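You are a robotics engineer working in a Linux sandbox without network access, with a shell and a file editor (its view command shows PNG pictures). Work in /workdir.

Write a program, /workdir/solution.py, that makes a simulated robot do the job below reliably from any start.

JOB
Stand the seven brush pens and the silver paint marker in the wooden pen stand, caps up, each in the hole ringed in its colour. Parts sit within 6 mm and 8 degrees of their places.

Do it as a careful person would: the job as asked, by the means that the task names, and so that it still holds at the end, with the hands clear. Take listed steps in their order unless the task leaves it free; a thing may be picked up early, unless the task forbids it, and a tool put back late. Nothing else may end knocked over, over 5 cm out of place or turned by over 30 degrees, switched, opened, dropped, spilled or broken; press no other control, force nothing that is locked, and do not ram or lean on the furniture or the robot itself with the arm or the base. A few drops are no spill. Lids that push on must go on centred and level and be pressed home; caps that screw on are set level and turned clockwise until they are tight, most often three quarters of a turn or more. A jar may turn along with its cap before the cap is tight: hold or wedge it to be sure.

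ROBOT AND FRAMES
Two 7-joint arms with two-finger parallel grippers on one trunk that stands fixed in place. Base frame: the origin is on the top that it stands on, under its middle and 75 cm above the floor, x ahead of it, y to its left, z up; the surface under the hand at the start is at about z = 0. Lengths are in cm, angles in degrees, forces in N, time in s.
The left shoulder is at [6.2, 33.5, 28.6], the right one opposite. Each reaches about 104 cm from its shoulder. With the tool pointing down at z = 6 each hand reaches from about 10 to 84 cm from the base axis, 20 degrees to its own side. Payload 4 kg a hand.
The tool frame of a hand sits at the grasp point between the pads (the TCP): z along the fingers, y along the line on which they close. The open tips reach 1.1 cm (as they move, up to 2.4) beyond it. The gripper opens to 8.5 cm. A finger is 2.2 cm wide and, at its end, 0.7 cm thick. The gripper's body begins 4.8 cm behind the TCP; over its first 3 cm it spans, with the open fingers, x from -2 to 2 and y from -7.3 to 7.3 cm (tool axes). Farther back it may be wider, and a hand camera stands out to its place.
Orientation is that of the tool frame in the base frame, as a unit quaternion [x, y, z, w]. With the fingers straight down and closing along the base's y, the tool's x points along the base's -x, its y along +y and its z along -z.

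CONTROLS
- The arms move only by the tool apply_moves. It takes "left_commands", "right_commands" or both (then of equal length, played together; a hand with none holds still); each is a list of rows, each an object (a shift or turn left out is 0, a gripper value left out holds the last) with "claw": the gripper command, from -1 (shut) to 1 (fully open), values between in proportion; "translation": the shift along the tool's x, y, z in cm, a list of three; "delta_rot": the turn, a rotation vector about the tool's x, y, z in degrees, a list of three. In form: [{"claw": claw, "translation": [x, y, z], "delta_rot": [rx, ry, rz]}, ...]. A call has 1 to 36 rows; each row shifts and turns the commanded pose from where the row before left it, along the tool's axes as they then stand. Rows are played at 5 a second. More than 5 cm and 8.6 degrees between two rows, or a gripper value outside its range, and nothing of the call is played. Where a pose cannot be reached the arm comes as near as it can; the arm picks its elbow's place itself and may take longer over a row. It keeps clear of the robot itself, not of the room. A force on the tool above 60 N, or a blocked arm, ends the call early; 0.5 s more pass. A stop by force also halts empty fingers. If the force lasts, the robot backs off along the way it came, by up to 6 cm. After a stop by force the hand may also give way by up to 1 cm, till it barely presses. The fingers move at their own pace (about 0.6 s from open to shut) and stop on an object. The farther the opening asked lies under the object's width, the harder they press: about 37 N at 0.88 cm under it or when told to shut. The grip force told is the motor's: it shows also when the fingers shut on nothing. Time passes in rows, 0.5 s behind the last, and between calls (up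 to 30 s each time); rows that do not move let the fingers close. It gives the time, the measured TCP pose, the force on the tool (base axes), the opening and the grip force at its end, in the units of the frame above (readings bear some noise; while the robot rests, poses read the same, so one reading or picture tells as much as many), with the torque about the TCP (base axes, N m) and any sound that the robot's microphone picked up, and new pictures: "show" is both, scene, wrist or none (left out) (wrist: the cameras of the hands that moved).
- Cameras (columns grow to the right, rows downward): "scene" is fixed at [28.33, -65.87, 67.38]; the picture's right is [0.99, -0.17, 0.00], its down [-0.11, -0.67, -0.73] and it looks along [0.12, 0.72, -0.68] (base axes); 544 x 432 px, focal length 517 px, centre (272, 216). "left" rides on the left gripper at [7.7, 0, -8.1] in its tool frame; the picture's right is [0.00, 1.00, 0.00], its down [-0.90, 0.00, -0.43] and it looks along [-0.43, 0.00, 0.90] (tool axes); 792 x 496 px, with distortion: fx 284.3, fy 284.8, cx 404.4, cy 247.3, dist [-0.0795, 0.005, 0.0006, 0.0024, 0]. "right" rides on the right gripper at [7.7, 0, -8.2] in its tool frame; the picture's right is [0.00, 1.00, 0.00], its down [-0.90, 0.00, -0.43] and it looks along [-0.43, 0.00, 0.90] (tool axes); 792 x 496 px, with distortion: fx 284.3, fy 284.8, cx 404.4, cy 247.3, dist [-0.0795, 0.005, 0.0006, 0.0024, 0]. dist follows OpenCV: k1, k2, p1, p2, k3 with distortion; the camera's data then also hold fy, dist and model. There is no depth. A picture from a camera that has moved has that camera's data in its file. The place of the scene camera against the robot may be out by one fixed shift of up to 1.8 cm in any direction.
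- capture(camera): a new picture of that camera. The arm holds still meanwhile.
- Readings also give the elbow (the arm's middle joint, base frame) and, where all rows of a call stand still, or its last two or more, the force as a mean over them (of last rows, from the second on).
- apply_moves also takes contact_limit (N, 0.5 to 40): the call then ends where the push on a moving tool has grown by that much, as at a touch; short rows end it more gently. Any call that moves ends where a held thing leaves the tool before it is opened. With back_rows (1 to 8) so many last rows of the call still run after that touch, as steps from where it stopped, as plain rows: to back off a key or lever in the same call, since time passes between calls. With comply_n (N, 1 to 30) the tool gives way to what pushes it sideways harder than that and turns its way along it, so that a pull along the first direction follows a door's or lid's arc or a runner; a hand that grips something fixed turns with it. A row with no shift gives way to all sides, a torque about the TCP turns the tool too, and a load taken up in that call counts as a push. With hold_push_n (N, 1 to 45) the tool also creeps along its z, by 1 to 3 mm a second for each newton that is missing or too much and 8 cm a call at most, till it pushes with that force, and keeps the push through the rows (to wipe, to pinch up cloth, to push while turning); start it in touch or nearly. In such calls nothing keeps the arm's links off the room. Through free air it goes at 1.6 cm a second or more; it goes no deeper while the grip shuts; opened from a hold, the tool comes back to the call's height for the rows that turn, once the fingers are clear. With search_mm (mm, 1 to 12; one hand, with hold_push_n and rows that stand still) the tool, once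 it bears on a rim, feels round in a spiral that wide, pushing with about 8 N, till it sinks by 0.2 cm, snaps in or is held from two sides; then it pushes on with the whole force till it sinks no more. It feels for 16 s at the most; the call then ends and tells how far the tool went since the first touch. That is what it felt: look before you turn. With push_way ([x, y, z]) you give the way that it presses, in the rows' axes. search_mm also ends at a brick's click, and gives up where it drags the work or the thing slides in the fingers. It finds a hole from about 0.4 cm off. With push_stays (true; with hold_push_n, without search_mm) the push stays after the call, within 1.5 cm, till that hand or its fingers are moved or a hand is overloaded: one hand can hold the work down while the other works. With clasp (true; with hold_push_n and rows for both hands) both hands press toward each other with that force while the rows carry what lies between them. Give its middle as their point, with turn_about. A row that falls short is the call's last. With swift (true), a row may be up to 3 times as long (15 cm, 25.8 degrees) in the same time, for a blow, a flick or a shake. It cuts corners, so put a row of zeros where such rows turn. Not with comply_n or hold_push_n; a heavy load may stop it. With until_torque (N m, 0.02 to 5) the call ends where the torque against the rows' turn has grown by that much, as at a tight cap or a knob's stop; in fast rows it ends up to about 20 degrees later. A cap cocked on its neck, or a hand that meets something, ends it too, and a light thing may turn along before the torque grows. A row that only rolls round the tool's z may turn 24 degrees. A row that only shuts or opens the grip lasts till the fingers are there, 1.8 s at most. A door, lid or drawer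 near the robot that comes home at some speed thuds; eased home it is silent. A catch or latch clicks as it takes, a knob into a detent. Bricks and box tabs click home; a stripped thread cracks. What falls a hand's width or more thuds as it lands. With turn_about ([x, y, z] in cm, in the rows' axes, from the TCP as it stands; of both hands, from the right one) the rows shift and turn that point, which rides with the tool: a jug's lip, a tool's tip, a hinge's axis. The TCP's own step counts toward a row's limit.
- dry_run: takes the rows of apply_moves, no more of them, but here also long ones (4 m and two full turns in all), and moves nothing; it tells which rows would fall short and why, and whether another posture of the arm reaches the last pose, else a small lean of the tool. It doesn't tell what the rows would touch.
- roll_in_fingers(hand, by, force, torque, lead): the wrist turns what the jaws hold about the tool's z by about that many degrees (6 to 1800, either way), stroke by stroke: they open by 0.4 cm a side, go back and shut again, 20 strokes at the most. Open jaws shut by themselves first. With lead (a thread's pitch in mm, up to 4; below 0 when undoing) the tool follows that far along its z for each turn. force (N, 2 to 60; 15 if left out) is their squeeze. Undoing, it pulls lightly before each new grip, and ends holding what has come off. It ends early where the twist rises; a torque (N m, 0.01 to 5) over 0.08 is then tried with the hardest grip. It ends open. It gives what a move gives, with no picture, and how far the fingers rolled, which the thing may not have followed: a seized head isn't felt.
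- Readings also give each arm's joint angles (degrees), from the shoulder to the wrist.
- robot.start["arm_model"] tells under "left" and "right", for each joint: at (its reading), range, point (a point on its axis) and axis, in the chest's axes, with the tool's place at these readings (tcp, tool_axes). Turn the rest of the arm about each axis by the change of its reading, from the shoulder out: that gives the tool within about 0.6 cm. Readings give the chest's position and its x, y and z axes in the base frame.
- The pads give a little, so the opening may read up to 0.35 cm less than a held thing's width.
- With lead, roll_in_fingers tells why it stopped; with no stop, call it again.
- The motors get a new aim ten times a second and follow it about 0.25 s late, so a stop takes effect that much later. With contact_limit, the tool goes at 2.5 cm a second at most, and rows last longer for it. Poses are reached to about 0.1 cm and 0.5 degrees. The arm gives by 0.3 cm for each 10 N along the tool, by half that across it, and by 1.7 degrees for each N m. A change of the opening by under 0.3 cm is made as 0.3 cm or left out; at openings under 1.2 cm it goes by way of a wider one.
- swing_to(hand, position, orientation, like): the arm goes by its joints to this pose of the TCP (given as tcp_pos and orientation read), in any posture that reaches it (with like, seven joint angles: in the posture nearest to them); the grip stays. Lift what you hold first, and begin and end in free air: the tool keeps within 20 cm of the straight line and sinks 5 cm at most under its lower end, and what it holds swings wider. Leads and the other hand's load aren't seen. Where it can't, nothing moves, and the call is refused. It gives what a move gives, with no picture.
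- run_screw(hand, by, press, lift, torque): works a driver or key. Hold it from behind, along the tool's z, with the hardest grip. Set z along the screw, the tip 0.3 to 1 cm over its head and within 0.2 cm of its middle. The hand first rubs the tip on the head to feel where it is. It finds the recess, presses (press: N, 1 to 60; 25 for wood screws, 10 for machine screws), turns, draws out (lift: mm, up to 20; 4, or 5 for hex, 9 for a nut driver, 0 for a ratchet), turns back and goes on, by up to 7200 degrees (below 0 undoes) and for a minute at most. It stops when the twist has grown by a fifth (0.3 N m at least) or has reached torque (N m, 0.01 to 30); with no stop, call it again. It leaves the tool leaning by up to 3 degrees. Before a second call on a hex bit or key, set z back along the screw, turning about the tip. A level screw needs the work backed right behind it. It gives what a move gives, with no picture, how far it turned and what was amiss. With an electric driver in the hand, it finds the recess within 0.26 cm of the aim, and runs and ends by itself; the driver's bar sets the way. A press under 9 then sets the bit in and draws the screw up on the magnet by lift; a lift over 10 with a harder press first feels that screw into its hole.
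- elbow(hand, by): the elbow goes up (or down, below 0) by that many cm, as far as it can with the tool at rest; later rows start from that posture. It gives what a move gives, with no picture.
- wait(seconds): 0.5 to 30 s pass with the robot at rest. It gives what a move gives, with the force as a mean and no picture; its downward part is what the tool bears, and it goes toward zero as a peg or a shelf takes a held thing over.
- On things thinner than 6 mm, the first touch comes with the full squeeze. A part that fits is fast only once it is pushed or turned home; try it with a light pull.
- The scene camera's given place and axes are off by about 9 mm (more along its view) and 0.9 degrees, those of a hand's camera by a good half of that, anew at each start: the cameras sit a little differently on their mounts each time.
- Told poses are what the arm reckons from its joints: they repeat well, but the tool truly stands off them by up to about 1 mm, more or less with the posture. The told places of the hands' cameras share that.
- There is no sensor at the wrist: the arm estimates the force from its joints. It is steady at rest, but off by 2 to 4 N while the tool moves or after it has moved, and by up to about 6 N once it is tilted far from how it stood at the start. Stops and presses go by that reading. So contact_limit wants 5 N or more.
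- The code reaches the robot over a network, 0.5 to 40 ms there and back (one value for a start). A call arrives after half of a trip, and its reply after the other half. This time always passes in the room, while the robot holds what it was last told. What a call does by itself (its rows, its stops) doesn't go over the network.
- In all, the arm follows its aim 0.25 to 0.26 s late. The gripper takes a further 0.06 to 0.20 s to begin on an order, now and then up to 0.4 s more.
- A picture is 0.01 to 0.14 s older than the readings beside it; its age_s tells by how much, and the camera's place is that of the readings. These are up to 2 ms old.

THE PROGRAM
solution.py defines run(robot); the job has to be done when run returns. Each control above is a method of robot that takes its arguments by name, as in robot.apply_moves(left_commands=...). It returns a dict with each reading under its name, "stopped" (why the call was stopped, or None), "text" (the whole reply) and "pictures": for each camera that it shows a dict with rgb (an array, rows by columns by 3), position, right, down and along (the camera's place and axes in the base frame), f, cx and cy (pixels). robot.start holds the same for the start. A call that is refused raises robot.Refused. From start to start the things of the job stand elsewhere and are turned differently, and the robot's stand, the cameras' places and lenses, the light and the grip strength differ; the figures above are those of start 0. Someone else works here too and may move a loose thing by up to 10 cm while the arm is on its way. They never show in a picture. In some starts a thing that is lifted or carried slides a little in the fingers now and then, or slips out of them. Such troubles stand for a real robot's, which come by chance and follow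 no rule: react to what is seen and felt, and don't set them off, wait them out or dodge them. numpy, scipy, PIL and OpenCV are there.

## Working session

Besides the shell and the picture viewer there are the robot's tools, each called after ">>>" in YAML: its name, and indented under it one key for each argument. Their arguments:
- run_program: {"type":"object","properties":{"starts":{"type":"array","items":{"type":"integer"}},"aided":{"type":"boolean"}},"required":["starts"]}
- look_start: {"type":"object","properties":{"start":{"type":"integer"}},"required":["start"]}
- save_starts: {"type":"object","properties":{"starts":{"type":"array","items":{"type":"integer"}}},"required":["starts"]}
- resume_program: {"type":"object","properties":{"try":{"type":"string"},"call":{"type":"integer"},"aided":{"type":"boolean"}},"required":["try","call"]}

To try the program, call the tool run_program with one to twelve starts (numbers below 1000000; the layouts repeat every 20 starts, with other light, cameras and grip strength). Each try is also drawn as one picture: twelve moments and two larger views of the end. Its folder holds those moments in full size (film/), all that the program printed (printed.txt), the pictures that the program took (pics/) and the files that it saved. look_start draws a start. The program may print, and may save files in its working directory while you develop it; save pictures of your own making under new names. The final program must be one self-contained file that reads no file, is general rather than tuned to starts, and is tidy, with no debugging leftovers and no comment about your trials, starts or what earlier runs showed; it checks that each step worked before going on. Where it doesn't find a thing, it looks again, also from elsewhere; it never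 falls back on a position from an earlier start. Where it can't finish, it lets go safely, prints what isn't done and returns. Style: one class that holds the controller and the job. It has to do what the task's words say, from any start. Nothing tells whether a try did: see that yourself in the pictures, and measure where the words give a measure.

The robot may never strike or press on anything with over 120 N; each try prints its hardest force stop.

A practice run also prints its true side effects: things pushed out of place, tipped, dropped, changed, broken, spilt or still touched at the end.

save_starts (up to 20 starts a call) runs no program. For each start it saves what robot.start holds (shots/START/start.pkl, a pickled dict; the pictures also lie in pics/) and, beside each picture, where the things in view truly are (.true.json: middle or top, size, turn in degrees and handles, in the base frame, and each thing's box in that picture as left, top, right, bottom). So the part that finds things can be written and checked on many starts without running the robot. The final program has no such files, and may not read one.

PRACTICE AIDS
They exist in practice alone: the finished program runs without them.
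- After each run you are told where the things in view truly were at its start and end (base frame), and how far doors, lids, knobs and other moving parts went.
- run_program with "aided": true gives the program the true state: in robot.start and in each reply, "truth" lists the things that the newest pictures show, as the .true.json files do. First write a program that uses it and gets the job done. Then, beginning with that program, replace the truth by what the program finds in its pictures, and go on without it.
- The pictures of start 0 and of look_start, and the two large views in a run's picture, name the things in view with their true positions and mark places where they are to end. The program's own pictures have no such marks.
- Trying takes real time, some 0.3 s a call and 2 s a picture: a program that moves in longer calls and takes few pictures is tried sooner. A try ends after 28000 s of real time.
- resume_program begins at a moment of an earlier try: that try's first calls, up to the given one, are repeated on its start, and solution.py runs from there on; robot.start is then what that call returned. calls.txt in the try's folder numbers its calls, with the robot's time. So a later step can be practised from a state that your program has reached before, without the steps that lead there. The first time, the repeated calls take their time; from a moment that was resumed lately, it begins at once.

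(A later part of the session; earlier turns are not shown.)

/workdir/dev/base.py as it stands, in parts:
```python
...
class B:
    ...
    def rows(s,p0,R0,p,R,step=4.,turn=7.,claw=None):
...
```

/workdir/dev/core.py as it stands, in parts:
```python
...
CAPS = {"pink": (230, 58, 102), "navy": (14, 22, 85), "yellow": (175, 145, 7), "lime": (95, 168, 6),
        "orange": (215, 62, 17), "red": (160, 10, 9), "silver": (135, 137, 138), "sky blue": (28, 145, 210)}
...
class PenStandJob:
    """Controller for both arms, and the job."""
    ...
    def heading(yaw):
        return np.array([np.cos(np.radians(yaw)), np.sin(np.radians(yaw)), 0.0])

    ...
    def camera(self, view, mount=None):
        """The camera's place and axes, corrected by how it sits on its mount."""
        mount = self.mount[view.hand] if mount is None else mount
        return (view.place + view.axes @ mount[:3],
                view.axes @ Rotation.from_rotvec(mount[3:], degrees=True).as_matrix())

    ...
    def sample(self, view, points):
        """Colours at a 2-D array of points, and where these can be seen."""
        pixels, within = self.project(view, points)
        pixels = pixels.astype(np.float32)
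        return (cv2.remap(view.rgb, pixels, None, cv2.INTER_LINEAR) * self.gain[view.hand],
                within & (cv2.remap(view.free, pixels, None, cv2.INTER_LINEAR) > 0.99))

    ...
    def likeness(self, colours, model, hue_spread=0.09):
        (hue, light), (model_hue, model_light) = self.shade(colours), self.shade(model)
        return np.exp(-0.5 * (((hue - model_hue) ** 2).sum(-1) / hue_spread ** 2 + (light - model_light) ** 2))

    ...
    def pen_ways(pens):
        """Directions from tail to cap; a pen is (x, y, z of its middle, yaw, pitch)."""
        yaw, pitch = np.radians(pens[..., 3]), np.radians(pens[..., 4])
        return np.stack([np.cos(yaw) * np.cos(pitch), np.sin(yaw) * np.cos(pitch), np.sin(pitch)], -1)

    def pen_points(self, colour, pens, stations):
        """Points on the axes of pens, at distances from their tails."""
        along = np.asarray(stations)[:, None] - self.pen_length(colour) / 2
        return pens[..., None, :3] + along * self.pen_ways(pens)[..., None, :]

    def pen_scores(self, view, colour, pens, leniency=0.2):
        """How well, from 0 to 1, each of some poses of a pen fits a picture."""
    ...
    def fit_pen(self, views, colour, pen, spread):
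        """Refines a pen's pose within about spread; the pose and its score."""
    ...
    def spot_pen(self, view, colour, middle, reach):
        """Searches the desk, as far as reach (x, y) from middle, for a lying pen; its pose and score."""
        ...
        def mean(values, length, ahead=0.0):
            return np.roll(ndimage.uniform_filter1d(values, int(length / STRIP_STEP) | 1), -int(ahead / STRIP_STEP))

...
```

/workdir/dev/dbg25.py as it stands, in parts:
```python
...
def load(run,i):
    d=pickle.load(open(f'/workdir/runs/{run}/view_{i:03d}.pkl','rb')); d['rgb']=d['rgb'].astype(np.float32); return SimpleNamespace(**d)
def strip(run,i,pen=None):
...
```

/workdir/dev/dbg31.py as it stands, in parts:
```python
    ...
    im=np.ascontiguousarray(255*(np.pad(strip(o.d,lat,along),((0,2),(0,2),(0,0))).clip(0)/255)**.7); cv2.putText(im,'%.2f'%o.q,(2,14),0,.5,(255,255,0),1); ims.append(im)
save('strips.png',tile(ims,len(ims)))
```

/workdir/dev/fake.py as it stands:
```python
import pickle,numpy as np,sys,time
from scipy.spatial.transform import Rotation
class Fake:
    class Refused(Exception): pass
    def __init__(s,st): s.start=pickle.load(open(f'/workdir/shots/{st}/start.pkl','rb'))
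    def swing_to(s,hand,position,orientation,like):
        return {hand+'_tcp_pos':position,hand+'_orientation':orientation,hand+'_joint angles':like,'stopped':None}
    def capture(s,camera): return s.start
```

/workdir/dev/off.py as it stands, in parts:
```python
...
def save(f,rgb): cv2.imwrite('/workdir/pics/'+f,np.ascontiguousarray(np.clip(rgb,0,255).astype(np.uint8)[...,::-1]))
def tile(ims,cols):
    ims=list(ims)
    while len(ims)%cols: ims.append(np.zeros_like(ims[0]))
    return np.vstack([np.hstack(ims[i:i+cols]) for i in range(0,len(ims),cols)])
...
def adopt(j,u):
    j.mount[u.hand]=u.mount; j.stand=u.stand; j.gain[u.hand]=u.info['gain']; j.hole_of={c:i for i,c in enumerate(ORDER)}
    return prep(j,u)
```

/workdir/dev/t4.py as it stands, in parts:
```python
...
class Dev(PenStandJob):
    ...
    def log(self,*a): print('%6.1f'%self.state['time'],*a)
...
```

```bash
cd /workdir/dev; cat > dbg33.py <<'E'
from off import *
from core import *
j=PenStandJob(fake.Fake(0))
def get(run,i): return adopt(j,SimpleNamespace(**pickle.load(open(f'/workdir/runs/{run}/view_{i:03d}.pkl','rb'))))
def strip(v,pen):
    st=np.arange(-2,15.5,.04); w=j.pen_ways(pen); a=np.cross(w,j.camera(v)[0]-pen[:3]); a/=np.linalg.norm(a)
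    return j.sample(v,j.pen_points('silver',pen,st)[:,None]+np.arange(-1.6,1.61,.04)[:,None]*a+.35*np.cross(a,w))[0]
ims=[]
true=np.array([42.1-.27,-3.6+.3,1.72,132,-12.]); false=np.array([35.02,2.64,.58,247.9,0])
for i in (22,23,24,29,30,33,34):
    v=get('017_start421',i)
    for p,sp in ((true,(.3,.3,0,2,0)),(false,(.3,.3,0,2,0))):
        q,s=j.fit_pen([v],'silver',p,sp); l=j.pen_scores(v,'silver',q[None],1)[0]
        im=np.ascontiguousarray(np.pad(strip(v,q),((0,2),(0,2),(0,0)))); cv2.putText(im,'%d %.2f'%(i,s),(2,14),0,.45,(255,255,0),1); cv2.putText(im,'%.2f'%l,(2,30),0,.45,(255,255,0),1); ims.append(im); print(i,q,s,l)
save('strips.png',cv2.resize(tile(ims,len(ims)),None,fx=1.4,fy=1.4))
E
python dbg33.py; cat plan20.py | head -40; tail -5 ../runs/018_start7771/calls.txt | cut -c1-250
```

```text
22 [ 41.61  -3.67   1.72 126.14 -12.  ] 0.1549412605419889 0.45242422819137573
22 [ 35.16   2.95   0.58 246.76   0.  ] 0.541685813790243 0.5780744552612305
23 [ 41.07  -3.14   1.72 130.56 -12.  ] 0.16051996040701505 0.45929476618766785
23 [ 34.74   2.75   0.58 244.97   0.  ] 0.5968749366601364 0.6374732255935669
24 [ 41.54  -2.69   1.72 127.28 -12.  ] 0.1014866828918457 0.5074334144592285
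24 [ 34.99   2.65   0.58 247.29   0.  ] 0.5544484066316161 0.5882590413093567
29 [ 41.53  -2.95   1.72 133.76 -12.  ] 0.14264668226242067 0.7132334113121033
29 [ 35.13   2.85   0.58 247.68   0.  ] 0.5706534521566814 0.6005904674530029
30 [ 41.04  -1.96   1.72 131.38 -12.  ] 0.05158006548881531 0.25790032744407654
30 [ 35.     2.74   0.58 247.18   0.  ] 0.5668552366474935 0.5994511842727661
33 [ 41.98  -3.46   1.72 132.87 -12.  ] 0.1473884701728821 0.7369423508644104
33 [ 35.05   2.74   0.58 248.06   0.  ] 0.5718245674726085 0.6064409613609314
34 [ 41.87  -4.08   1.72 129.06 -12.  ] 0.09589159505977315 0.11639999598264694
34 [ 35.22   2.95   0.58 247.8    0.  ] 0.5587472359593917 0.5953965187072754
from off import *
from core import *
import json,time
def truth(st):
    T={}
    for f in glob.glob(f'/workdir/shots/{st}/pics/*.true.json'):
        d=json.load(open(f)); d=d if isinstance(d,list) else d.get('things',d)
        for t in d: T[t['name']]=t
    return T
class J(PenStandJob):
    def grip(s,h,w): return w
    def route(s,h,g,load=None):
        t=time.process_time(); r=PenStandJob.route(s,h,g,load); t=time.process_time()-t
        if t>3 or not r: print('   slow route',h,load is not None,round(t),len(r))
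        return r
for st in map(int,sys.argv[1:]):
    j=J(fake.Fake(st)); j.find_stand(); print({h:j.rest[h].round() for h in HANDS}) if st==0 else 0; j.hole_of={c:i for i,c in enumerate(ORDER)}; T=truth(st)
    for c in ORDER:
        t=T[tname(c)]; y=t['yaw']+90; j.pens[c]=np.array([*(np.array(t['centre'])+0.45*j.heading(y))[:2],PEN_RADIUS,y,0])
    out=[]; t0=time.time()
    while j.pens:
        c=min(j.pens,key=j.urgency); p=j.plan_standing(c,j.pens[c])
        if p:
            j.use(p.hand); j.swing(p.hand,p.posture); j.state[p.hand+'_width']=1.1
            j.load=SimpleNamespace(colour=c,hold=p.hold); k=j.carry(p.hand,j.entry_strokes(c,p.hold),0.3*np.abs(ENTRY_YAWS))
            g=-p.hold[0]@p.hold[1]
            out.append(f"{c[:3]}:{p.hand[0]} {np.degrees(np.arctan2(-p.hold[1][2],-p.hold[1][0])):.0f} {g:.1f} y{ENTRY_YAWS[k]} c{p.cost:.0f} g{j.gap(c,j.pens[c],g+np.linspace(-2.3,.7,7)):.1f}")
        else: out.append(c[:3]+':NONE')
        j.pens.pop(c); j.barred.add(c)
    print(st,j.stand[:2].round(),round(time.time()-t0),' | '.join(out),flush=True)
19 34.7 s capture
20 37.7 s swing_to
21 37.7 s capture
22 39.5 s swing_to
23 39.5 s capture
```

View /workdir/pics/strips.png

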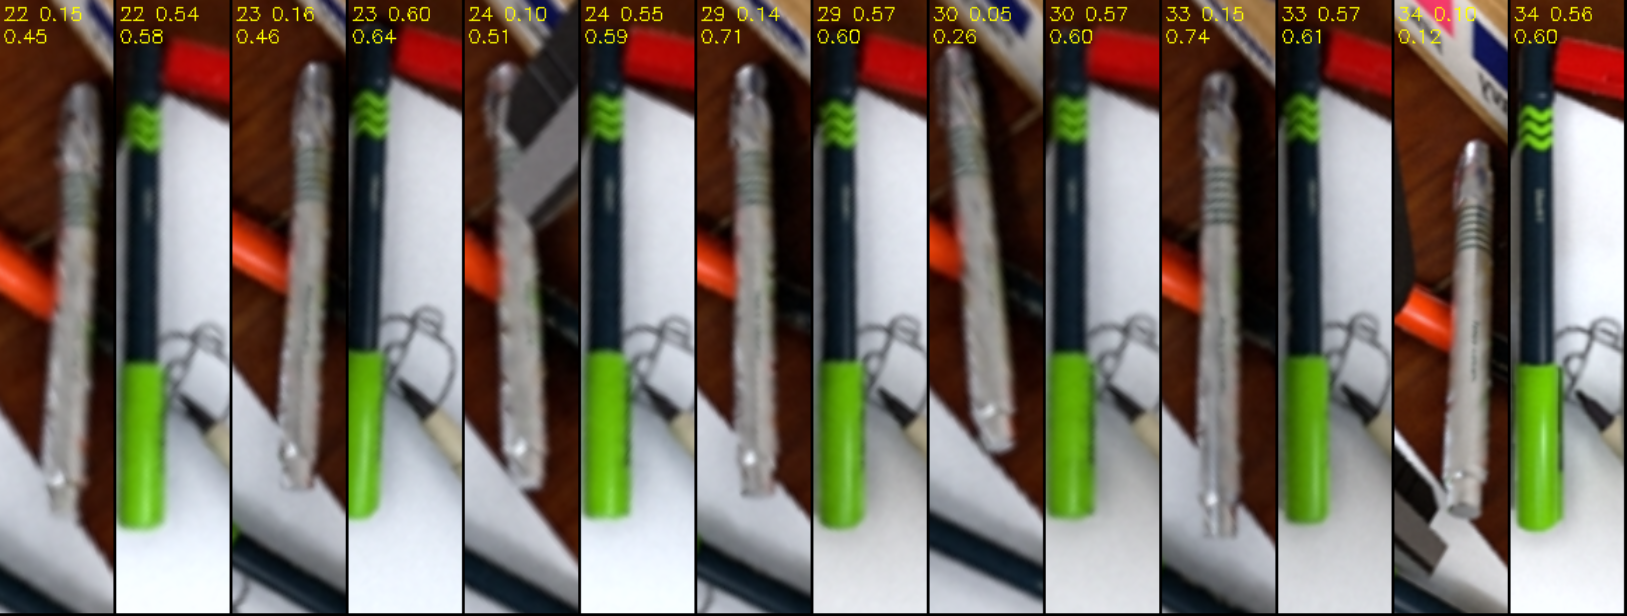

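```bash
cd /workdir/dev; cat mks.py; python - <<'E'
import pickle
for i in (29,):
    d=pickle.load(open(f'/workdir/runs/017_start421/view_{i:03d}.pkl','rb')); print(d['truth'].get('paint marker'),d['truth'].get('paint marker cap'))
E
```

```text
# dataset of views that show the marker
from off import *
from core import *
import os
j=PenStandJob(fake.Fake(0)); D=[]
for run in sorted(os.path.basename(r) for p in sys.argv[1:] for r in glob.glob(f'/workdir/runs/{p}_*')):
    for i,f in enumerate(sorted(glob.glob(f'/workdir/runs/{run}/view_*.pkl'))):
        d=pickle.load(open(f,'rb')); t=d['truth'].get('paint marker')
        if d['tag'] in('calibrate','insert'): continue
        kind='none'; pen=None
        if t:
            u=SimpleNamespace(**d); v=adopt(j,u); c=np.array(t['centre'])
            if t['tilt']>85 and t['tilt']<95:
                pen=np.array([*c[:2],.58,t['yaw']+90,0]); pen[:3]+=.4*j.heading(pen[3]); kind='lying'
            else: pen=np.array([*c[:2],.6+6.7,90,90]); kind='up' if t['tilt']<20 else 'down'
            if not j.sample(v,j.pen_points('silver',pen,np.arange(5 if kind!='lying' else 0,13.5))[None])[1].all(): kind='part'
        D.append(SimpleNamespace(run=run,i=i,f=f,tag=d['tag'],c=d['info']['c'],kind=kind,pen=pen,dist=t and np.linalg.norm(d['place']-c)))
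pickle.dump(D,open('/tmp/sv.pkl','wb'))
from collections import Counter; print(Counter((d.tag,d.kind) for d in D))
{'name': 'paint marker', 'centre': [42.1, -3.6, 1.8], 'size': [1.1, 1.1, 12.6], 'yaw': 42.0, 'tilt': 102, 'foot_top_z': [-0.1, 3.7]} {'name': 'paint marker cap', 'centre': [45.7, -7.9, 0.7], 'size': [1.3, 1.1, 2.8], 'yaw': 42.0, 'tilt': 102, 'foot_top_z': [-0.2, 1.6]}
```

```bash
cd /workdir/dev; cat > mks.py <<'E'
# dataset of views that show the marker
from off import *
from core import *
import os
j=PenStandJob(fake.Fake(0)); D=[]
for run in sorted(os.path.basename(r) for p in sys.argv[1:] for r in glob.glob(f'/workdir/runs/{p}_*')):
    known={}; rows=[]
    for i,f in enumerate(sorted(glob.glob(f'/workdir/runs/{run}/view_*.pkl'))):
        d=pickle.load(open(f,'rb')); t=d['truth'].get('paint marker'); k=d['truth'].get('paint marker cap')
        if t and k: known[tuple(t['centre']),t['yaw']]=np.subtract(k['centre'],t['centre'])
        if d['tag'] not in('calibrate','insert'): rows.append((i,f,t))
    for i,f,t in rows:
        d=pickle.load(open(f,'rb')); kind='none'; pen=None; paper=False
        if t:
            u=SimpleNamespace(**d); v=adopt(j,u); c=np.array(t['centre'])
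            if 55<t['tilt']<125:
                w=known.get((tuple(t['centre']),t['yaw']))
                if w is None: kind='unknown'
                else:
                    yaw=min((t['yaw']+90,t['yaw']-90),key=lambda y:-j.heading(y)@w); pen=np.array([*c,yaw,90-t['tilt'] if abs(90-t['tilt'])>2 else 0]); pen[:3]+=.4*j.pen_ways(pen); kind='lying'
                    if pen[4]==0: pen[2]=.58
                    paper=c[0]<24 and abs(c[1])>30
            else: pen=np.array([*c[:2],.6+6.7,90,90]); kind='up' if t['tilt']<20 else 'down'
            if pen is not None and not j.sample(v,j.pen_points('silver',pen,np.arange(5 if kind!='lying' else 0,13.5))[None])[1].all(): kind='part'
        D.append(SimpleNamespace(run=run,i=i,f=f,tag=d['tag'],c=d['info']['c'],kind=kind,pen=pen,paper=paper,dist=t and np.linalg.norm(d['place']-c)))
pickle.dump(D,open('/tmp/sv.pkl','wb'))
from collections import Counter; print(Counter((d.tag,d.kind,d.paper) for d in D))
E
python mks.py 012 013 015 016 017 018; cat > dbg34.py <<'E'
from off import *
from core import *
j=PenStandJob(fake.Fake(0)); D=pickle.load(open('/tmp/sv.pkl','rb'))
def strip(v,pen):
    st=np.arange(-1.5,15,.05); w=j.pen_ways(pen); a=np.cross(w,j.camera(v)[0]-pen[:3]); a/=np.linalg.norm(a)
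    return j.sample(v,j.pen_points('silver',pen,st)[:,None]+np.arange(-1.5,1.51,.05)[:,None]*a+.35*np.cross(a,w))[0]
ims=[]; seen=set()
for d in D:
    if d.kind=='lying' and (d.paper or d.pen[4]!=0) and d.dist<50:
        v=adopt(j,SimpleNamespace(**pickle.load(open(d.f,'rb')))); key=(d.run,*(v.place/4).round(),*d.pen.round())
        if key in seen: continue
        seen.add(key); q,s=j.fit_pen([v],'silver',d.pen,(.3,.3,0,2,0))
        im=np.ascontiguousarray(np.pad(strip(v,q),((0,2),(0,2),(0,0)))); 
        for k,t in enumerate((d.run[-3:]+' %d'%d.i,'%.2f'%s,'%.0f'%d.dist)): cv2.putText(im,t,(1,12+13*k),0,.42,(255,0,0),1)
        ims.append(im)
print(len(ims)); save('strips.png',tile(ims[:90],30))
E
python dbg34.py
```

```text
Counter({('pick', 'part', False): 250, ('inspect', 'up', False): 226, ('survey', 'part', np.True_): 146, ('survey', 'part', np.False_): 139, ('survey', 'lying', np.False_): 132, ('inspect', 'part', np.True_): 111, ('survey', 'lying', np.True_): 89, ('measure_pen', 'part', np.False_): 81, ('inspect', 'part', np.False_): 63, ('measure_pen', 'lying', np.True_): 58, ('measure_pen', 'lying', np.False_): 54, ('pick', 'lying', np.False_): 53, ('inspect', 'lying', np.False_): 41, ('pick', 'part', np.True_): 21, ('survey', 'up', False): 19, ('pick', 'up', False): 7, ('measure_pen', 'up', False): 7, ('measure_pen', 'part', np.True_): 6, ('pick', 'lying', np.True_): 4, ('inspect', 'down', False): 2})
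48
```

View /workdir/pics/strips.png

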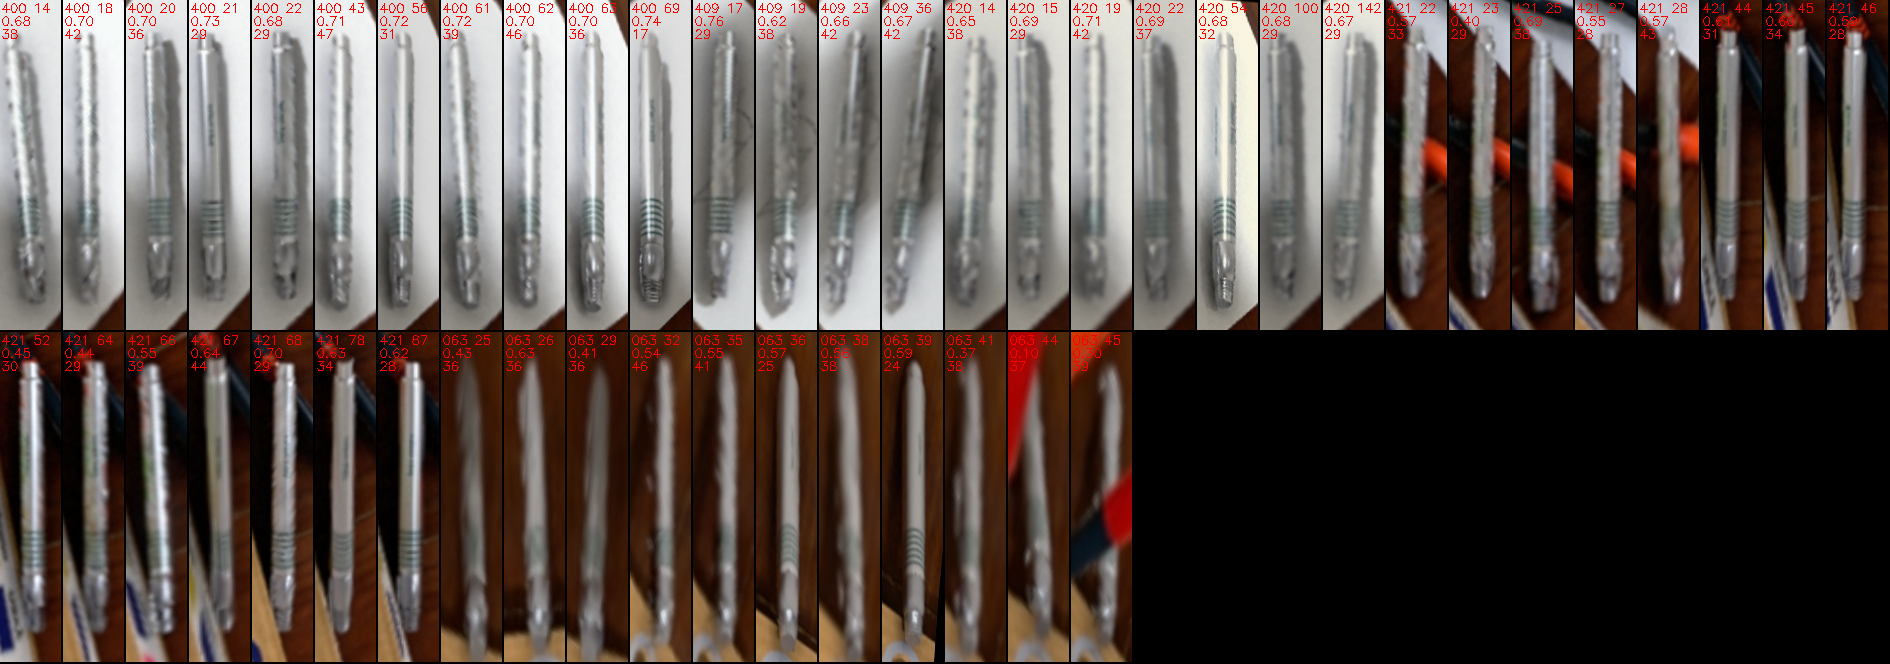

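```bash
cd /workdir/dev; export OMP_NUM_THREADS=1 OPENBLAS_NUM_THREADS=1; cat > evs.py <<'E'
from off import *
from core import *
j=PenStandJob(fake.Fake(0)); D=pickle.load(open('/tmp/sv.pkl','rb'))
part=int(sys.argv[1]); out=[]; seen=set(); S=[]
for d in D:
    if d.tag in('survey','measure_pen'):
        u=pickle.load(open(d.f,'rb')); key=(d.run,*(u['place']/3).round(),len(u['info']['pens']),None if d.pen is None else tuple(d.pen.round()))
        if key not in seen: seen.add(key); S.append(d)
for d in S[part::2]:
    v=adopt(j,SimpleNamespace(**pickle.load(open(d.f,'rb')))); place,axes=j.camera(v); ray=v.tool[1]@(-.26,0,.966); mid=(place-ray*place[2]/ray[2])[:2]
    got=[]; fp=j.fit_pen
    j.fit_pen=lambda *a:(got.append(fp(*a)),got[-1])[1]
    pen,sc=j.spot_pen(v,'silver',mid,(26,46) if d.tag=='survey' else (20,20)); del j.fit_pen
    def kind(p):
        if d.pen is None: return 'false' if d.kind=='none' else 'unknown'
        if np.linalg.norm(p[:2]-d.pen[:2])>5: return 'false'
        return 'true' if abs((p[3]-d.pen[3]+180)%360-180)<20 and np.linalg.norm(p[:2]-d.pen[:2])<2.5 else 'near'
    d.inreach=d.kind=='lying' and (np.abs(d.pen[:2]-mid)<((24,42) if d.tag=='survey' else 18)).all()
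    d.got=[(p,s,kind(p)) for p,s in got]; out.append(d)
pickle.dump(out,open(f'/tmp/evs{part}.pkl','wb'))
E
cat > evs2.py <<'E'
from off import *
O=sorted(sum((pickle.load(open(f'/tmp/evs{p}.pkl','rb')) for p in (0,1)),[]),key=lambda o:(o.run,o.i))
best=lambda o,k:max([s for p,s,kk in o.got if kk==k],default=0)
for name,sel in (('wood',lambda o:not o.paper and o.pen[4]==0),('paper',lambda o:o.paper),('propped',lambda o:o.pen[4]!=0)):
    T=[o for o in O if o.inreach and sel(o)]
    print(name,len(T),'true',np.percentile([best(o,'true') for o in T],[0,5,25,50]),'low',[(o.run[-4:],o.i,round(o.dist),round(float(best(o,'true')),2),round(float(max(best(o,'near'),best(o,'false'))),2)) for o in T if best(o,'true')<max(0.55 if name!='propped' else 0,best(o,'near'),best(o,'false'))])
for k in('false','near'): print(k,np.percentile([best(o,k) for o in O],[50,90,97]),[(o.run[-4:],o.i,round(float(best(o,k)),2)) for o in sorted(O,key=lambda o:-best(o,k))[:12]])
E
time (python evs.py 0 & python evs.py 1; wait); python evs2.py
```

```text
wood 112 true [0.   0.49 0.68 0.73] low [('t401', 84, 38, 0.0, 0.55), ('t421', 92, 40, 0.51, 0.23), ('t421', 107, 30, 0.51, 0.45), ('t421', 108, 29, 0.0, 0.33), ('t421', 110, 30, 0.48, 0.46), ('t421', 113, 40, 0.51, 0.18), ('t421', 114, 44, 0.49, 0.47), ('t421', 141, 30, 0.0, 0.15), ('t421', 147, 30, 0.0, 0.15), ('0205', 10, 43, 0.32, 0.27)]
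paper 30 true [0.62 0.63 0.66 0.68] low []
propped 13 true [0.   0.   0.39 0.54] low [('t421', 23, 29, 0.0, 0.59), ('t421', 27, 28, 0.52, 0.54), ('t421', 28, 43, 0.0, 0.58), ('t421', 33, 28, 0.14, 0.57), ('t421', 64, 29, 0.39, 0.59), ('t421', 66, 39, 0.53, 0.56)]
false [0.17 0.51 0.59] [('t409', 173, 0.65), ('t409', 187, 0.65), ('t401', 82, 0.65), ('t409', 176, 0.64), ('t400', 44, 0.63), ('t409', 63, 0.62), ('t409', 37, 0.6), ('t421', 25, 0.6), ('t400', 43, 0.6), ('t421', 23, 0.59), ('t409', 163, 0.59), ('t409', 34, 0.59)]
near [0.   0.37 0.49] [('t401', 68, 0.63), ('t421', 64, 0.59), ('t421', 66, 0.56), ('t401', 84, 0.55), ('t409', 16, 0.54), ('t409', 182, 0.54), ('t409', 169, 0.54), ('t421', 10, 0.53), ('t400', 13, 0.5), ('t420', 13, 0.5), ('art8', 50, 0.48), ('5581', 10, 0.47)]
real	2m15.660s
user	4m23.326s
sys	0m5.534s
```

```bash
cd /workdir/dev; cat > dbg35.py <<'E'
from off import *
from core import *
j=PenStandJob(fake.Fake(0)); O=sorted(sum((pickle.load(open(f'/tmp/evs{p}.pkl','rb')) for p in (0,1)),[]),key=lambda o:(o.run,o.i))
def strip(v,pen):
    st=np.arange(-1.5,15,.05); w=j.pen_ways(pen); a=np.cross(w,j.camera(v)[0]-pen[:3]); a/=np.linalg.norm(a)
    return j.sample(v,j.pen_points('silver',pen,st)[:,None]+np.arange(-1.5,1.51,.05)[:,None]*a+.35*np.cross(a,w))[0]
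best=lambda o,ks:max([(s,tuple(p)) for p,s,kk in o.got if kk in ks],default=(0,None))
L=[(o,*best(o,('false','near'))) for o in O]; L=sorted(L,key=lambda l:-l[1])[:45]
L+=[(o,best(o,('true',))[0],best(o,('true',))[1] or o.pen) for o in O if o.inreach and best(o,('true',))[0]<.56][:15]
ims=[]
for d,s,p in L:
    v=adopt(j,SimpleNamespace(**pickle.load(open(d.f,'rb')))); im=np.ascontiguousarray(np.pad(strip(v,np.array(p)),((0,2),(0,2),(0,0))))
    for k,t in enumerate((d.run[-3:]+' %d'%d.i,'%.2f'%s,'%.0f'%np.linalg.norm(v.place-p[:3]))): cv2.putText(im,t,(1,12+13*k),0,.42,(255,0,0),1)
    ims.append(im)
save('strips.png',tile(ims,30))
E
python dbg35.py
```

```text
(no output)
```

View /workdir/pics/strips.png

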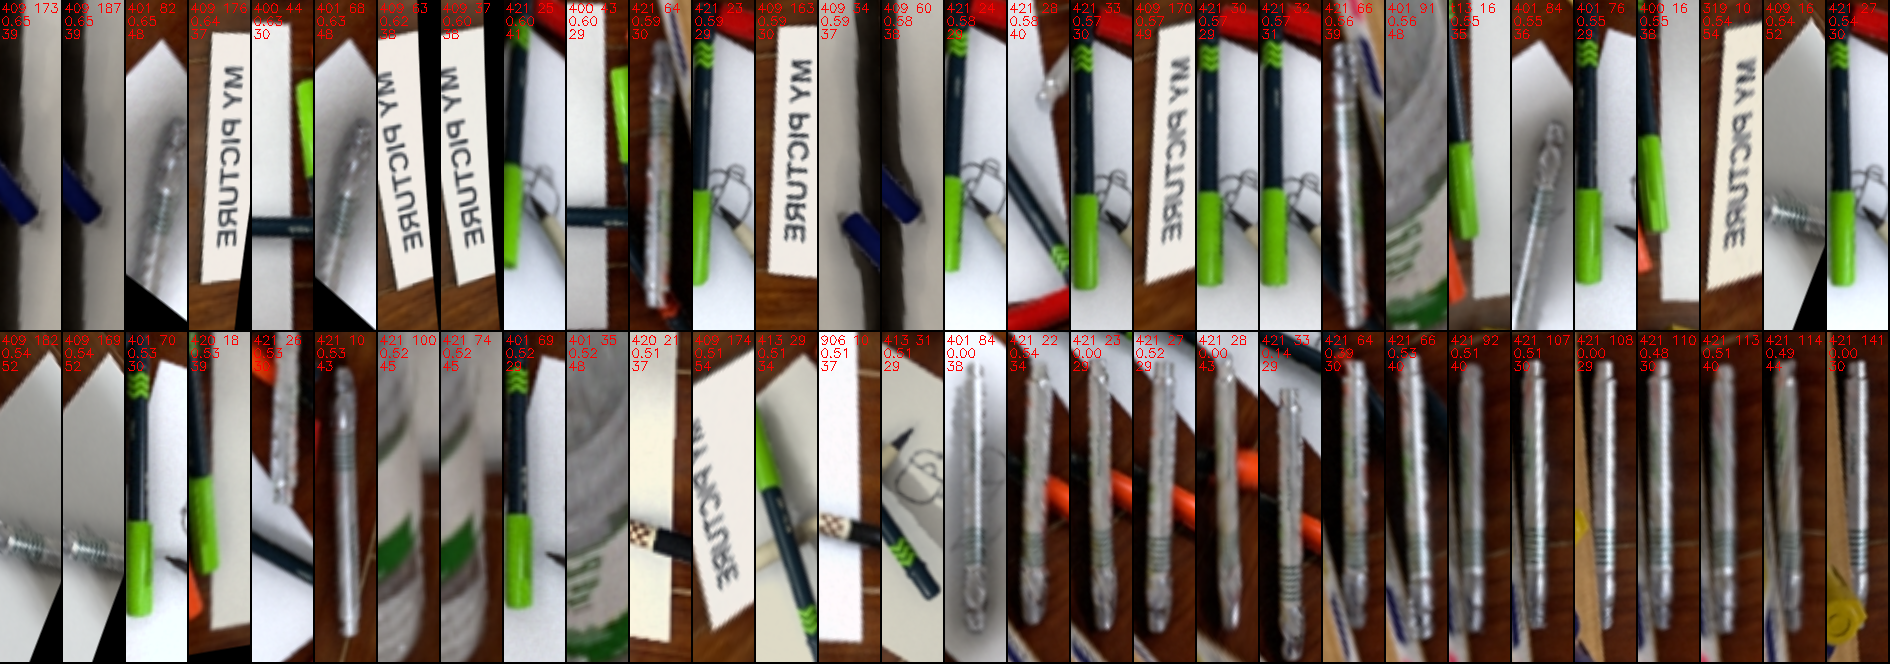

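```bash
cd /workdir/dev; export OMP_NUM_THREADS=1 OPENBLAS_NUM_THREADS=1; cat > mkf.py <<'E'
# raw strips of true and false marker candidates
from off import *
from core import *
j=PenStandJob(fake.Fake(0)); O=sorted(sum((pickle.load(open(f'/tmp/evs{p}.pkl','rb')) for p in (0,1)),[]),key=lambda o:(o.run,o.i))
stations=np.arange(-0.875,14.4,0.25)
def raw(view,pens):
    ways=j.pen_ways(pens); across=np.cross(ways,j.camera(view)[0]-pens[:,:3]); across/=np.linalg.norm(across,axis=1,keepdims=True)
    widths=np.where(stations>8.2,0.64,0.56)[:,None]*(-1.35,-0.7,0,0.7,1.35)
    points=j.pen_points('silver',pens,stations)[:,:,None]+widths[...,None]*across[:,None,None]+0.35*np.cross(across,ways)[:,None,None]
    c,s=j.sample(view,points.reshape(len(pens),-1,3)); return c.reshape(points.shape),s.reshape(points.shape[:3])[...,1:4].all(-1)
rows=pickle.load(open('/tmp/mf.pkl','rb')) if len(sys.argv)>1 else []
D=pickle.load(open('/tmp/sv.pkl','rb')); P=[d for d in D if d.tag=='pick' and d.kind=='lying' and d.dist<30]
for d in P: d.got=[]; d.inreach=True
for d in O+P:
    v=adopt(j,SimpleNamespace(**pickle.load(open(d.f,'rb')))); pens=[];lab=[]
    for p,s,k in d.got:
        if k=='false' or k=='near' and abs((p[3]-d.pen[3])%360-180)<40: pens.append(p); lab.append(0)
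    if d.kind=='lying' and d.dist<46 and len(sys.argv)==1:
        q=j.fit_pen([v],'silver',d.pen,(.15,.15,0,1,0))[0]
        if np.linalg.norm(q[:2]-d.pen[:2])>.6 or abs(q[3]-d.pen[3])>4: q=d.pen
        pens+=[q,j.fit_pen([v],'silver',d.pen+(0,0,0,180,-2*d.pen[4]),(.4,.4,0,2,0))[0]]; lab+=[1,-1]
    if pens:
        c,s=raw(v,np.array(pens)); rows+=[SimpleNamespace(run=d.run,i=d.i,paper=d.paper,dist=np.linalg.norm(v.place-p[:3]),c=a,seen=b,lab=l,pen=p) for a,b,l,p in zip(c,s,lab,pens)]
pickle.dump(rows,open('/tmp/mf.pkl','wb')); from collections import Counter; print(Counter(r.lab for r in rows))
E
python mkf.py; cat > fitf.py <<'E'
from off import *
from core import *
from scipy.optimize import minimize
j=PenStandJob(fake.Fake(0)); rows=pickle.load(open('/tmp/mf.pkl','rb')); st=np.arange(-0.875,14.4,0.25)
C=np.array([r.c for r in rows]); S=np.array([r.seen for r in rows]); lab=np.array([r.lab for r in rows]); y=lab==1
logs=np.log(C+10); z=lambda a,b:(st>a)&(st<b)
match=j.likeness(C[:,:,1:4],CAPS['silver'],0.05).mean(-1)*S
inner=logs[:,:,1:4].mean(2); lum=inner.mean(-1); gr=inner@(-1,1,0); g2=inner@(-.5,1,-.5)
barrel,band,pre,post,cap=z(1,8),z(8.4,10.2),z(7.1,8.2),z(10.4,11.5),z(10.4,13.2)
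d=np.abs(np.diff(logs[...,1],axis=2)); two=np.minimum(d[...,:2].sum(-1),d[...,2:].sum(-1))
edges=1.05-np.exp(-6*((logs[:,:,::4]-np.log(C[:,:,1:4].mean(2)+10)[:,:,None])**2).sum(-1)); outline=np.sqrt(edges.prod(-1))
M=lambda a,zz:a[:,zz].mean(1); Md=lambda a,zz:np.median(a[:,zz],1)
F=dict(gr_med=Md(gr,band)-Md(gr,barrel),g2_med=Md(g2,band)-Md(g2,barrel),gr_loc=M(gr,band)-np.maximum(M(gr,pre),M(gr,post)),g2_loc=M(g2,band)-np.maximum(M(g2,pre),M(g2,post)),
 g2_post=M(g2,band)-M(g2,cap),g2_pre=M(g2,band)-M(g2,z(6.5,8.2)),g2_lo=np.percentile(g2[:,band],25,1)-Md(g2,barrel|cap),
 dark=M(lum,pre|post)-M(lum,band),darkpre=M(lum,pre)-M(lum,band),capdark=M(lum,barrel)-M(lum,cap),bandmatch=M(match,band),bandmin=match[:,band].min(1),barmatch=M(match,barrel),capmatch=M(match,cap),
 two=M(np.tanh(two/.15),barrel),twocap=M(np.tanh(two/.15),cap),twoband=M(np.tanh(two/.15),band),outline=M(outline,barrel),outcap=M(outline,cap),
 rough=np.abs(np.diff(logs[:,barrel,1:4,1],axis=1)).mean((1,2)),barstd=lum[:,barrel].std(1),g2std=g2[:,barrel].std(1),bandstd=lum[:,band].std(1))
hard=(lab==0)&(F['barmatch']>.5)&(F['capmatch']>.4); pap=np.array([r.paper for r in rows])&y
if __name__=='__main__':
  print(y.sum(),pap.sum(),hard.sum())
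  for k,f in F.items(): print('%10s'%k,*(' | '+' '.join('%6.3f'%x for x in np.percentile(f[m],q)) for m,q in ((y&~pap,[1,10,50,99]),(pap,[0,50,100]),(lab==-1,[1,50,99]),(hard,[5,50,95]))))
E
python fitf.py
```

```text
Counter({0: 1117, 1: 198, -1: 198})
198 28 1052
    gr_med  | -0.096 -0.044  0.032  0.104  |  0.024  0.044  0.064  | -0.080 -0.004  0.211  | -0.024 -0.001  0.217
    g2_med  | -0.032 -0.007  0.020  0.059  |  0.016  0.024  0.034  | -0.019  0.003  0.043  | -0.010  0.000  0.314
    gr_loc  | -0.060  0.001  0.036  0.067  |  0.036  0.044  0.053  | -0.120 -0.006  0.045  | -0.025 -0.003  0.052
    g2_loc  | -0.010  0.011  0.024  0.050  |  0.017  0.023  0.036  | -0.023 -0.000  0.036  | -0.018 -0.001  0.029
   g2_post  |  0.015  0.030  0.046  0.093  |  0.023  0.033  0.041  | -0.021  0.011  0.074  | -0.010  0.000  0.108
    g2_pre  | -0.012  0.009  0.024  0.065  |  0.016  0.024  0.036  | -0.013  0.002  0.058  | -0.010  0.000  0.095
     g2_lo  | -0.036 -0.011  0.017  0.055  |  0.014  0.023  0.032  | -0.025  0.001  0.039  | -0.012 -0.001  0.215
      dark  |  0.081  0.156  0.247  0.444  |  0.029  0.148  0.223  | -0.034  0.082  0.183  | -0.104  0.029  0.314
   darkpre  |  0.094  0.224  0.325  0.552  | -0.051  0.225  0.303  | -0.066  0.103  0.252  | -0.138  0.042  0.284
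   capdark  |  0.028  0.192  0.303  0.780  | -0.247  0.297  0.444  | -0.478 -0.014  0.325  | -0.293  0.003  0.279
 bandmatch  |  0.550  0.621  0.770  0.946  |  0.897  0.935  0.961  |  0.516  0.839  0.979  |  0.526  0.873  0.950
   bandmin  |  0.430  0.569  0.677  0.935  |  0.842  0.918  0.946  |  0.435  0.805  0.971  |  0.370  0.848  0.942
  barmatch  |  0.611  0.783  0.887  0.978  |  0.898  0.946  0.983  |  0.296  0.887  0.979  |  0.623  0.886  0.943
  capmatch  |  0.400  0.597  0.741  0.969  |  0.861  0.938  0.983  |  0.507  0.759  0.970  |  0.601  0.863  0.945
       two  |  0.894  0.998  1.000  1.000  |  0.732  0.888  0.997  |  0.748  1.000  1.000  |  0.064  0.634  1.000
    twocap  |  0.777  0.984  1.000  1.000  |  0.719  0.906  0.972  |  0.656  1.000  1.000  |  0.063  0.606  1.000
   twoband  |  0.862  1.000  1.000  1.000  |  0.663  0.897  1.000  |  0.717  1.000  1.000  |  0.067  0.733  1.000
   outline  |  0.510  1.017  1.050  1.050  |  0.236  0.465  0.944  |  0.315  1.050  1.050  |  0.240  0.677  1.050
    outcap  |  0.357  0.862  1.050  1.050  |  0.258  0.480  0.915  |  0.218  1.050  1.050  |  0.234  0.711  1.050Traceback (most recent call last):
  File "/workdir/dev/fitf.py", line 21, in <module>
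    for k,f in F.items(): print('%10s'%k,*(' | '+' '.join('%6.3f'%x for x in np.percentile(f[m],q)) for m,q in ((y&~pap,[1,10,50,99]),(pap,[0,50,100]),(lab==-1,[1,50,99]),(hard,[5,50,95]))))
                          ~~~~~^^^^^^^^^^^^^^^^^^^^^^^^^^^^^^^^^^^^^^^^^^^^^^^^^^^^^^^^^^^^^^^^^^^^^^^^^^^^^^^^^^^^^^^^^^^^^^^^^^^^^^^^^^^^^^^^^^^^^^^^^^^^^^^^^^^^^^^^^^^^^^^^^^^^^^^^^^^^^^^
  File "/workdir/dev/fitf.py", line 21, in <genexpr>
    for k,f in F.items(): print('%10s'%k,*(' | '+' '.join('%6.3f'%x for x in np.percentile(f[m],q)) for m,q in ((y&~pap,[1,10,50,99]),(pap,[0,50,100]),(lab==-1,[1,50,99]),(hard,[5,50,95]))))
                                                                                           ~^^^
IndexError: boolean index did not match indexed array along axis 0; size of axis is 28 but size of corresponding boolean axis is 1513
```

```bash
cd /workdir/dev; export OMP_NUM_THREADS=1 OPENBLAS_NUM_THREADS=1; sed -i 's/np.diff(logs\[:,barrel,1:4,1\],axis=1)/np.diff(logs[:,barrel][:,:,1:4,1],axis=1)/' fitf.py; cat > fitg.py <<'E'
from fitf import *
for k in ('rough','barstd','g2std','bandstd'): print(k,np.percentile(F[k][y],[1,50,99]),np.percentile(F[k][hard],[5,50,95]))
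G={}
for k,f in F.items():
    for qs in ((0,2),(1,15),(0,50),(10,50)):
        lo,hi=np.percentile(f[y],qs); 
        if hi>lo+1e-4: G[k,round(float(lo),3),round(float(hi),3)]=np.interp(f,(lo,hi),(0,1))
    lo,hi=np.percentile(f[~y],40),np.percentile(f[y],10)
    if hi>lo: G[k,round(float(lo),3),round(float(hi),3)]=np.interp(f,(lo,hi),(0,1))
    for qs in ((90,100),(50,100)):
        lo,hi=np.percentile(f[y],qs); hi+=hi-lo
        if hi>lo+1e-4: G[k,round(float(lo),3),round(float(hi),3)]=np.interp(f,(lo,hi),(0,1))
w8=np.where(y,1+2*pap,1.)
def fit(keys):
    X=np.column_stack([G[k] for k in keys]+[np.ones(len(y))]); s=2*y-1
    def f(w):
        m=s*(X@w); return (w8*np.logaddexp(0,-m)).sum()+.05*(w[:-1]**2).sum(), -X.T@(w8*s/(1+np.exp(m)))+.1*np.append(w[:-1],0)
    r=minimize(f,np.zeros(X.shape[1]),jac=True,method='L-BFGS-B'); return r.fun,r.x,X@r.x
keys=[]
for n in range(8):
    keys.append(min((k for k in G if k not in keys),key=lambda k:fit(keys+[k])[0])); L,w,m=fit(keys)
    print(n,keys[-1],round(L,1),w,'true',np.percentile(m[y],[0,2,10]),'paper',m[pap].min().round(1),'flip',np.percentile(m[lab==-1],[98,100]),'false',np.percentile(m[lab==0],[99,100]))
print([(r.run[-4:],r.i,round(r.dist)) for r,mm in zip(rows,m) if r.lab==1 and mm<1])
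E
python fitg.py
```

```text
rough [0.02 0.04 0.1 ] [0.01 0.03 0.13]
barstd [0.03 0.05 0.12] [0.01 0.07 0.22]
g2std [0.   0.01 0.04] [0.   0.   0.03]
bandstd [0.02 0.06 0.21] [0.   0.03 0.19]
0 ('g2_post', 0.0, 0.028) 291.0 [ 9.22 -8.6 ] true [-8.6  -1.21  0.61] paper -0.9 flip [0.63 0.63] false [0.63 0.63]
1 ('barstd', 0.054, 0.199) 145.3 [ 8.45 -9.29 -5.77] true [-5.77 -1.4   0.93] paper -2.5 flip [-1.34  1.32] false [2.44 2.68]
2 ('gr_med', 0.063, 0.2) 73.1 [ 10.6  -10.59  -7.7   -6.26] true [-6.26 -1.71  2.17] paper -1.7 flip [-1.25  0.41] false [-1.15  3.24]
3 ('capdark', 0.157, 0.298) 59.8 [  9.65 -10.02  -7.11   2.92  -6.56] true [-4.79 -0.85  2.14] paper -1.2 flip [-0.86  0.11] false [-1.41  2.79]
4 ('g2_loc', -0.002, 0.012) 47.8 [ 6.74 -8.12 -7.55  3.86  3.81 -7.44] true [-4.18  0.25  2.17] paper 0.4 flip [-1.75  1.32] false [-1.28  2.97]
5 ('two', 0.697, 0.784) 35.5 [  5.64  -9.43  -4.57   4.26   4.25   4.62 -10.69] true [-2.54  0.75  2.7 ] paper 0.8 flip [-1.81  1.66] false [-1.94  0.93]
6 ('rough', 0.041, 0.174) 31.8 [  5.92  -7.8   -4.19   3.95   4.03   5.22  -5.56 -10.85] true [-2.3   0.59  2.86] paper 1.2 flip [-2.1   0.75] false [-1.95  1.29]
7 ('twocap', 0.601, 0.893) 28.5 [  5.01  -8.25  -3.32   4.31   4.16   4.09  -5.91   3.34 -12.04] true [-2.13  0.88  3.04] paper 2.0 flip [-1.82  0.82] false [-2.68  0.51]
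[('t304', 12, 38), ('t421', 114, 44), ('t421', 141, 30), ('t306', 18, 21), ('4063', 36, 24)]
```

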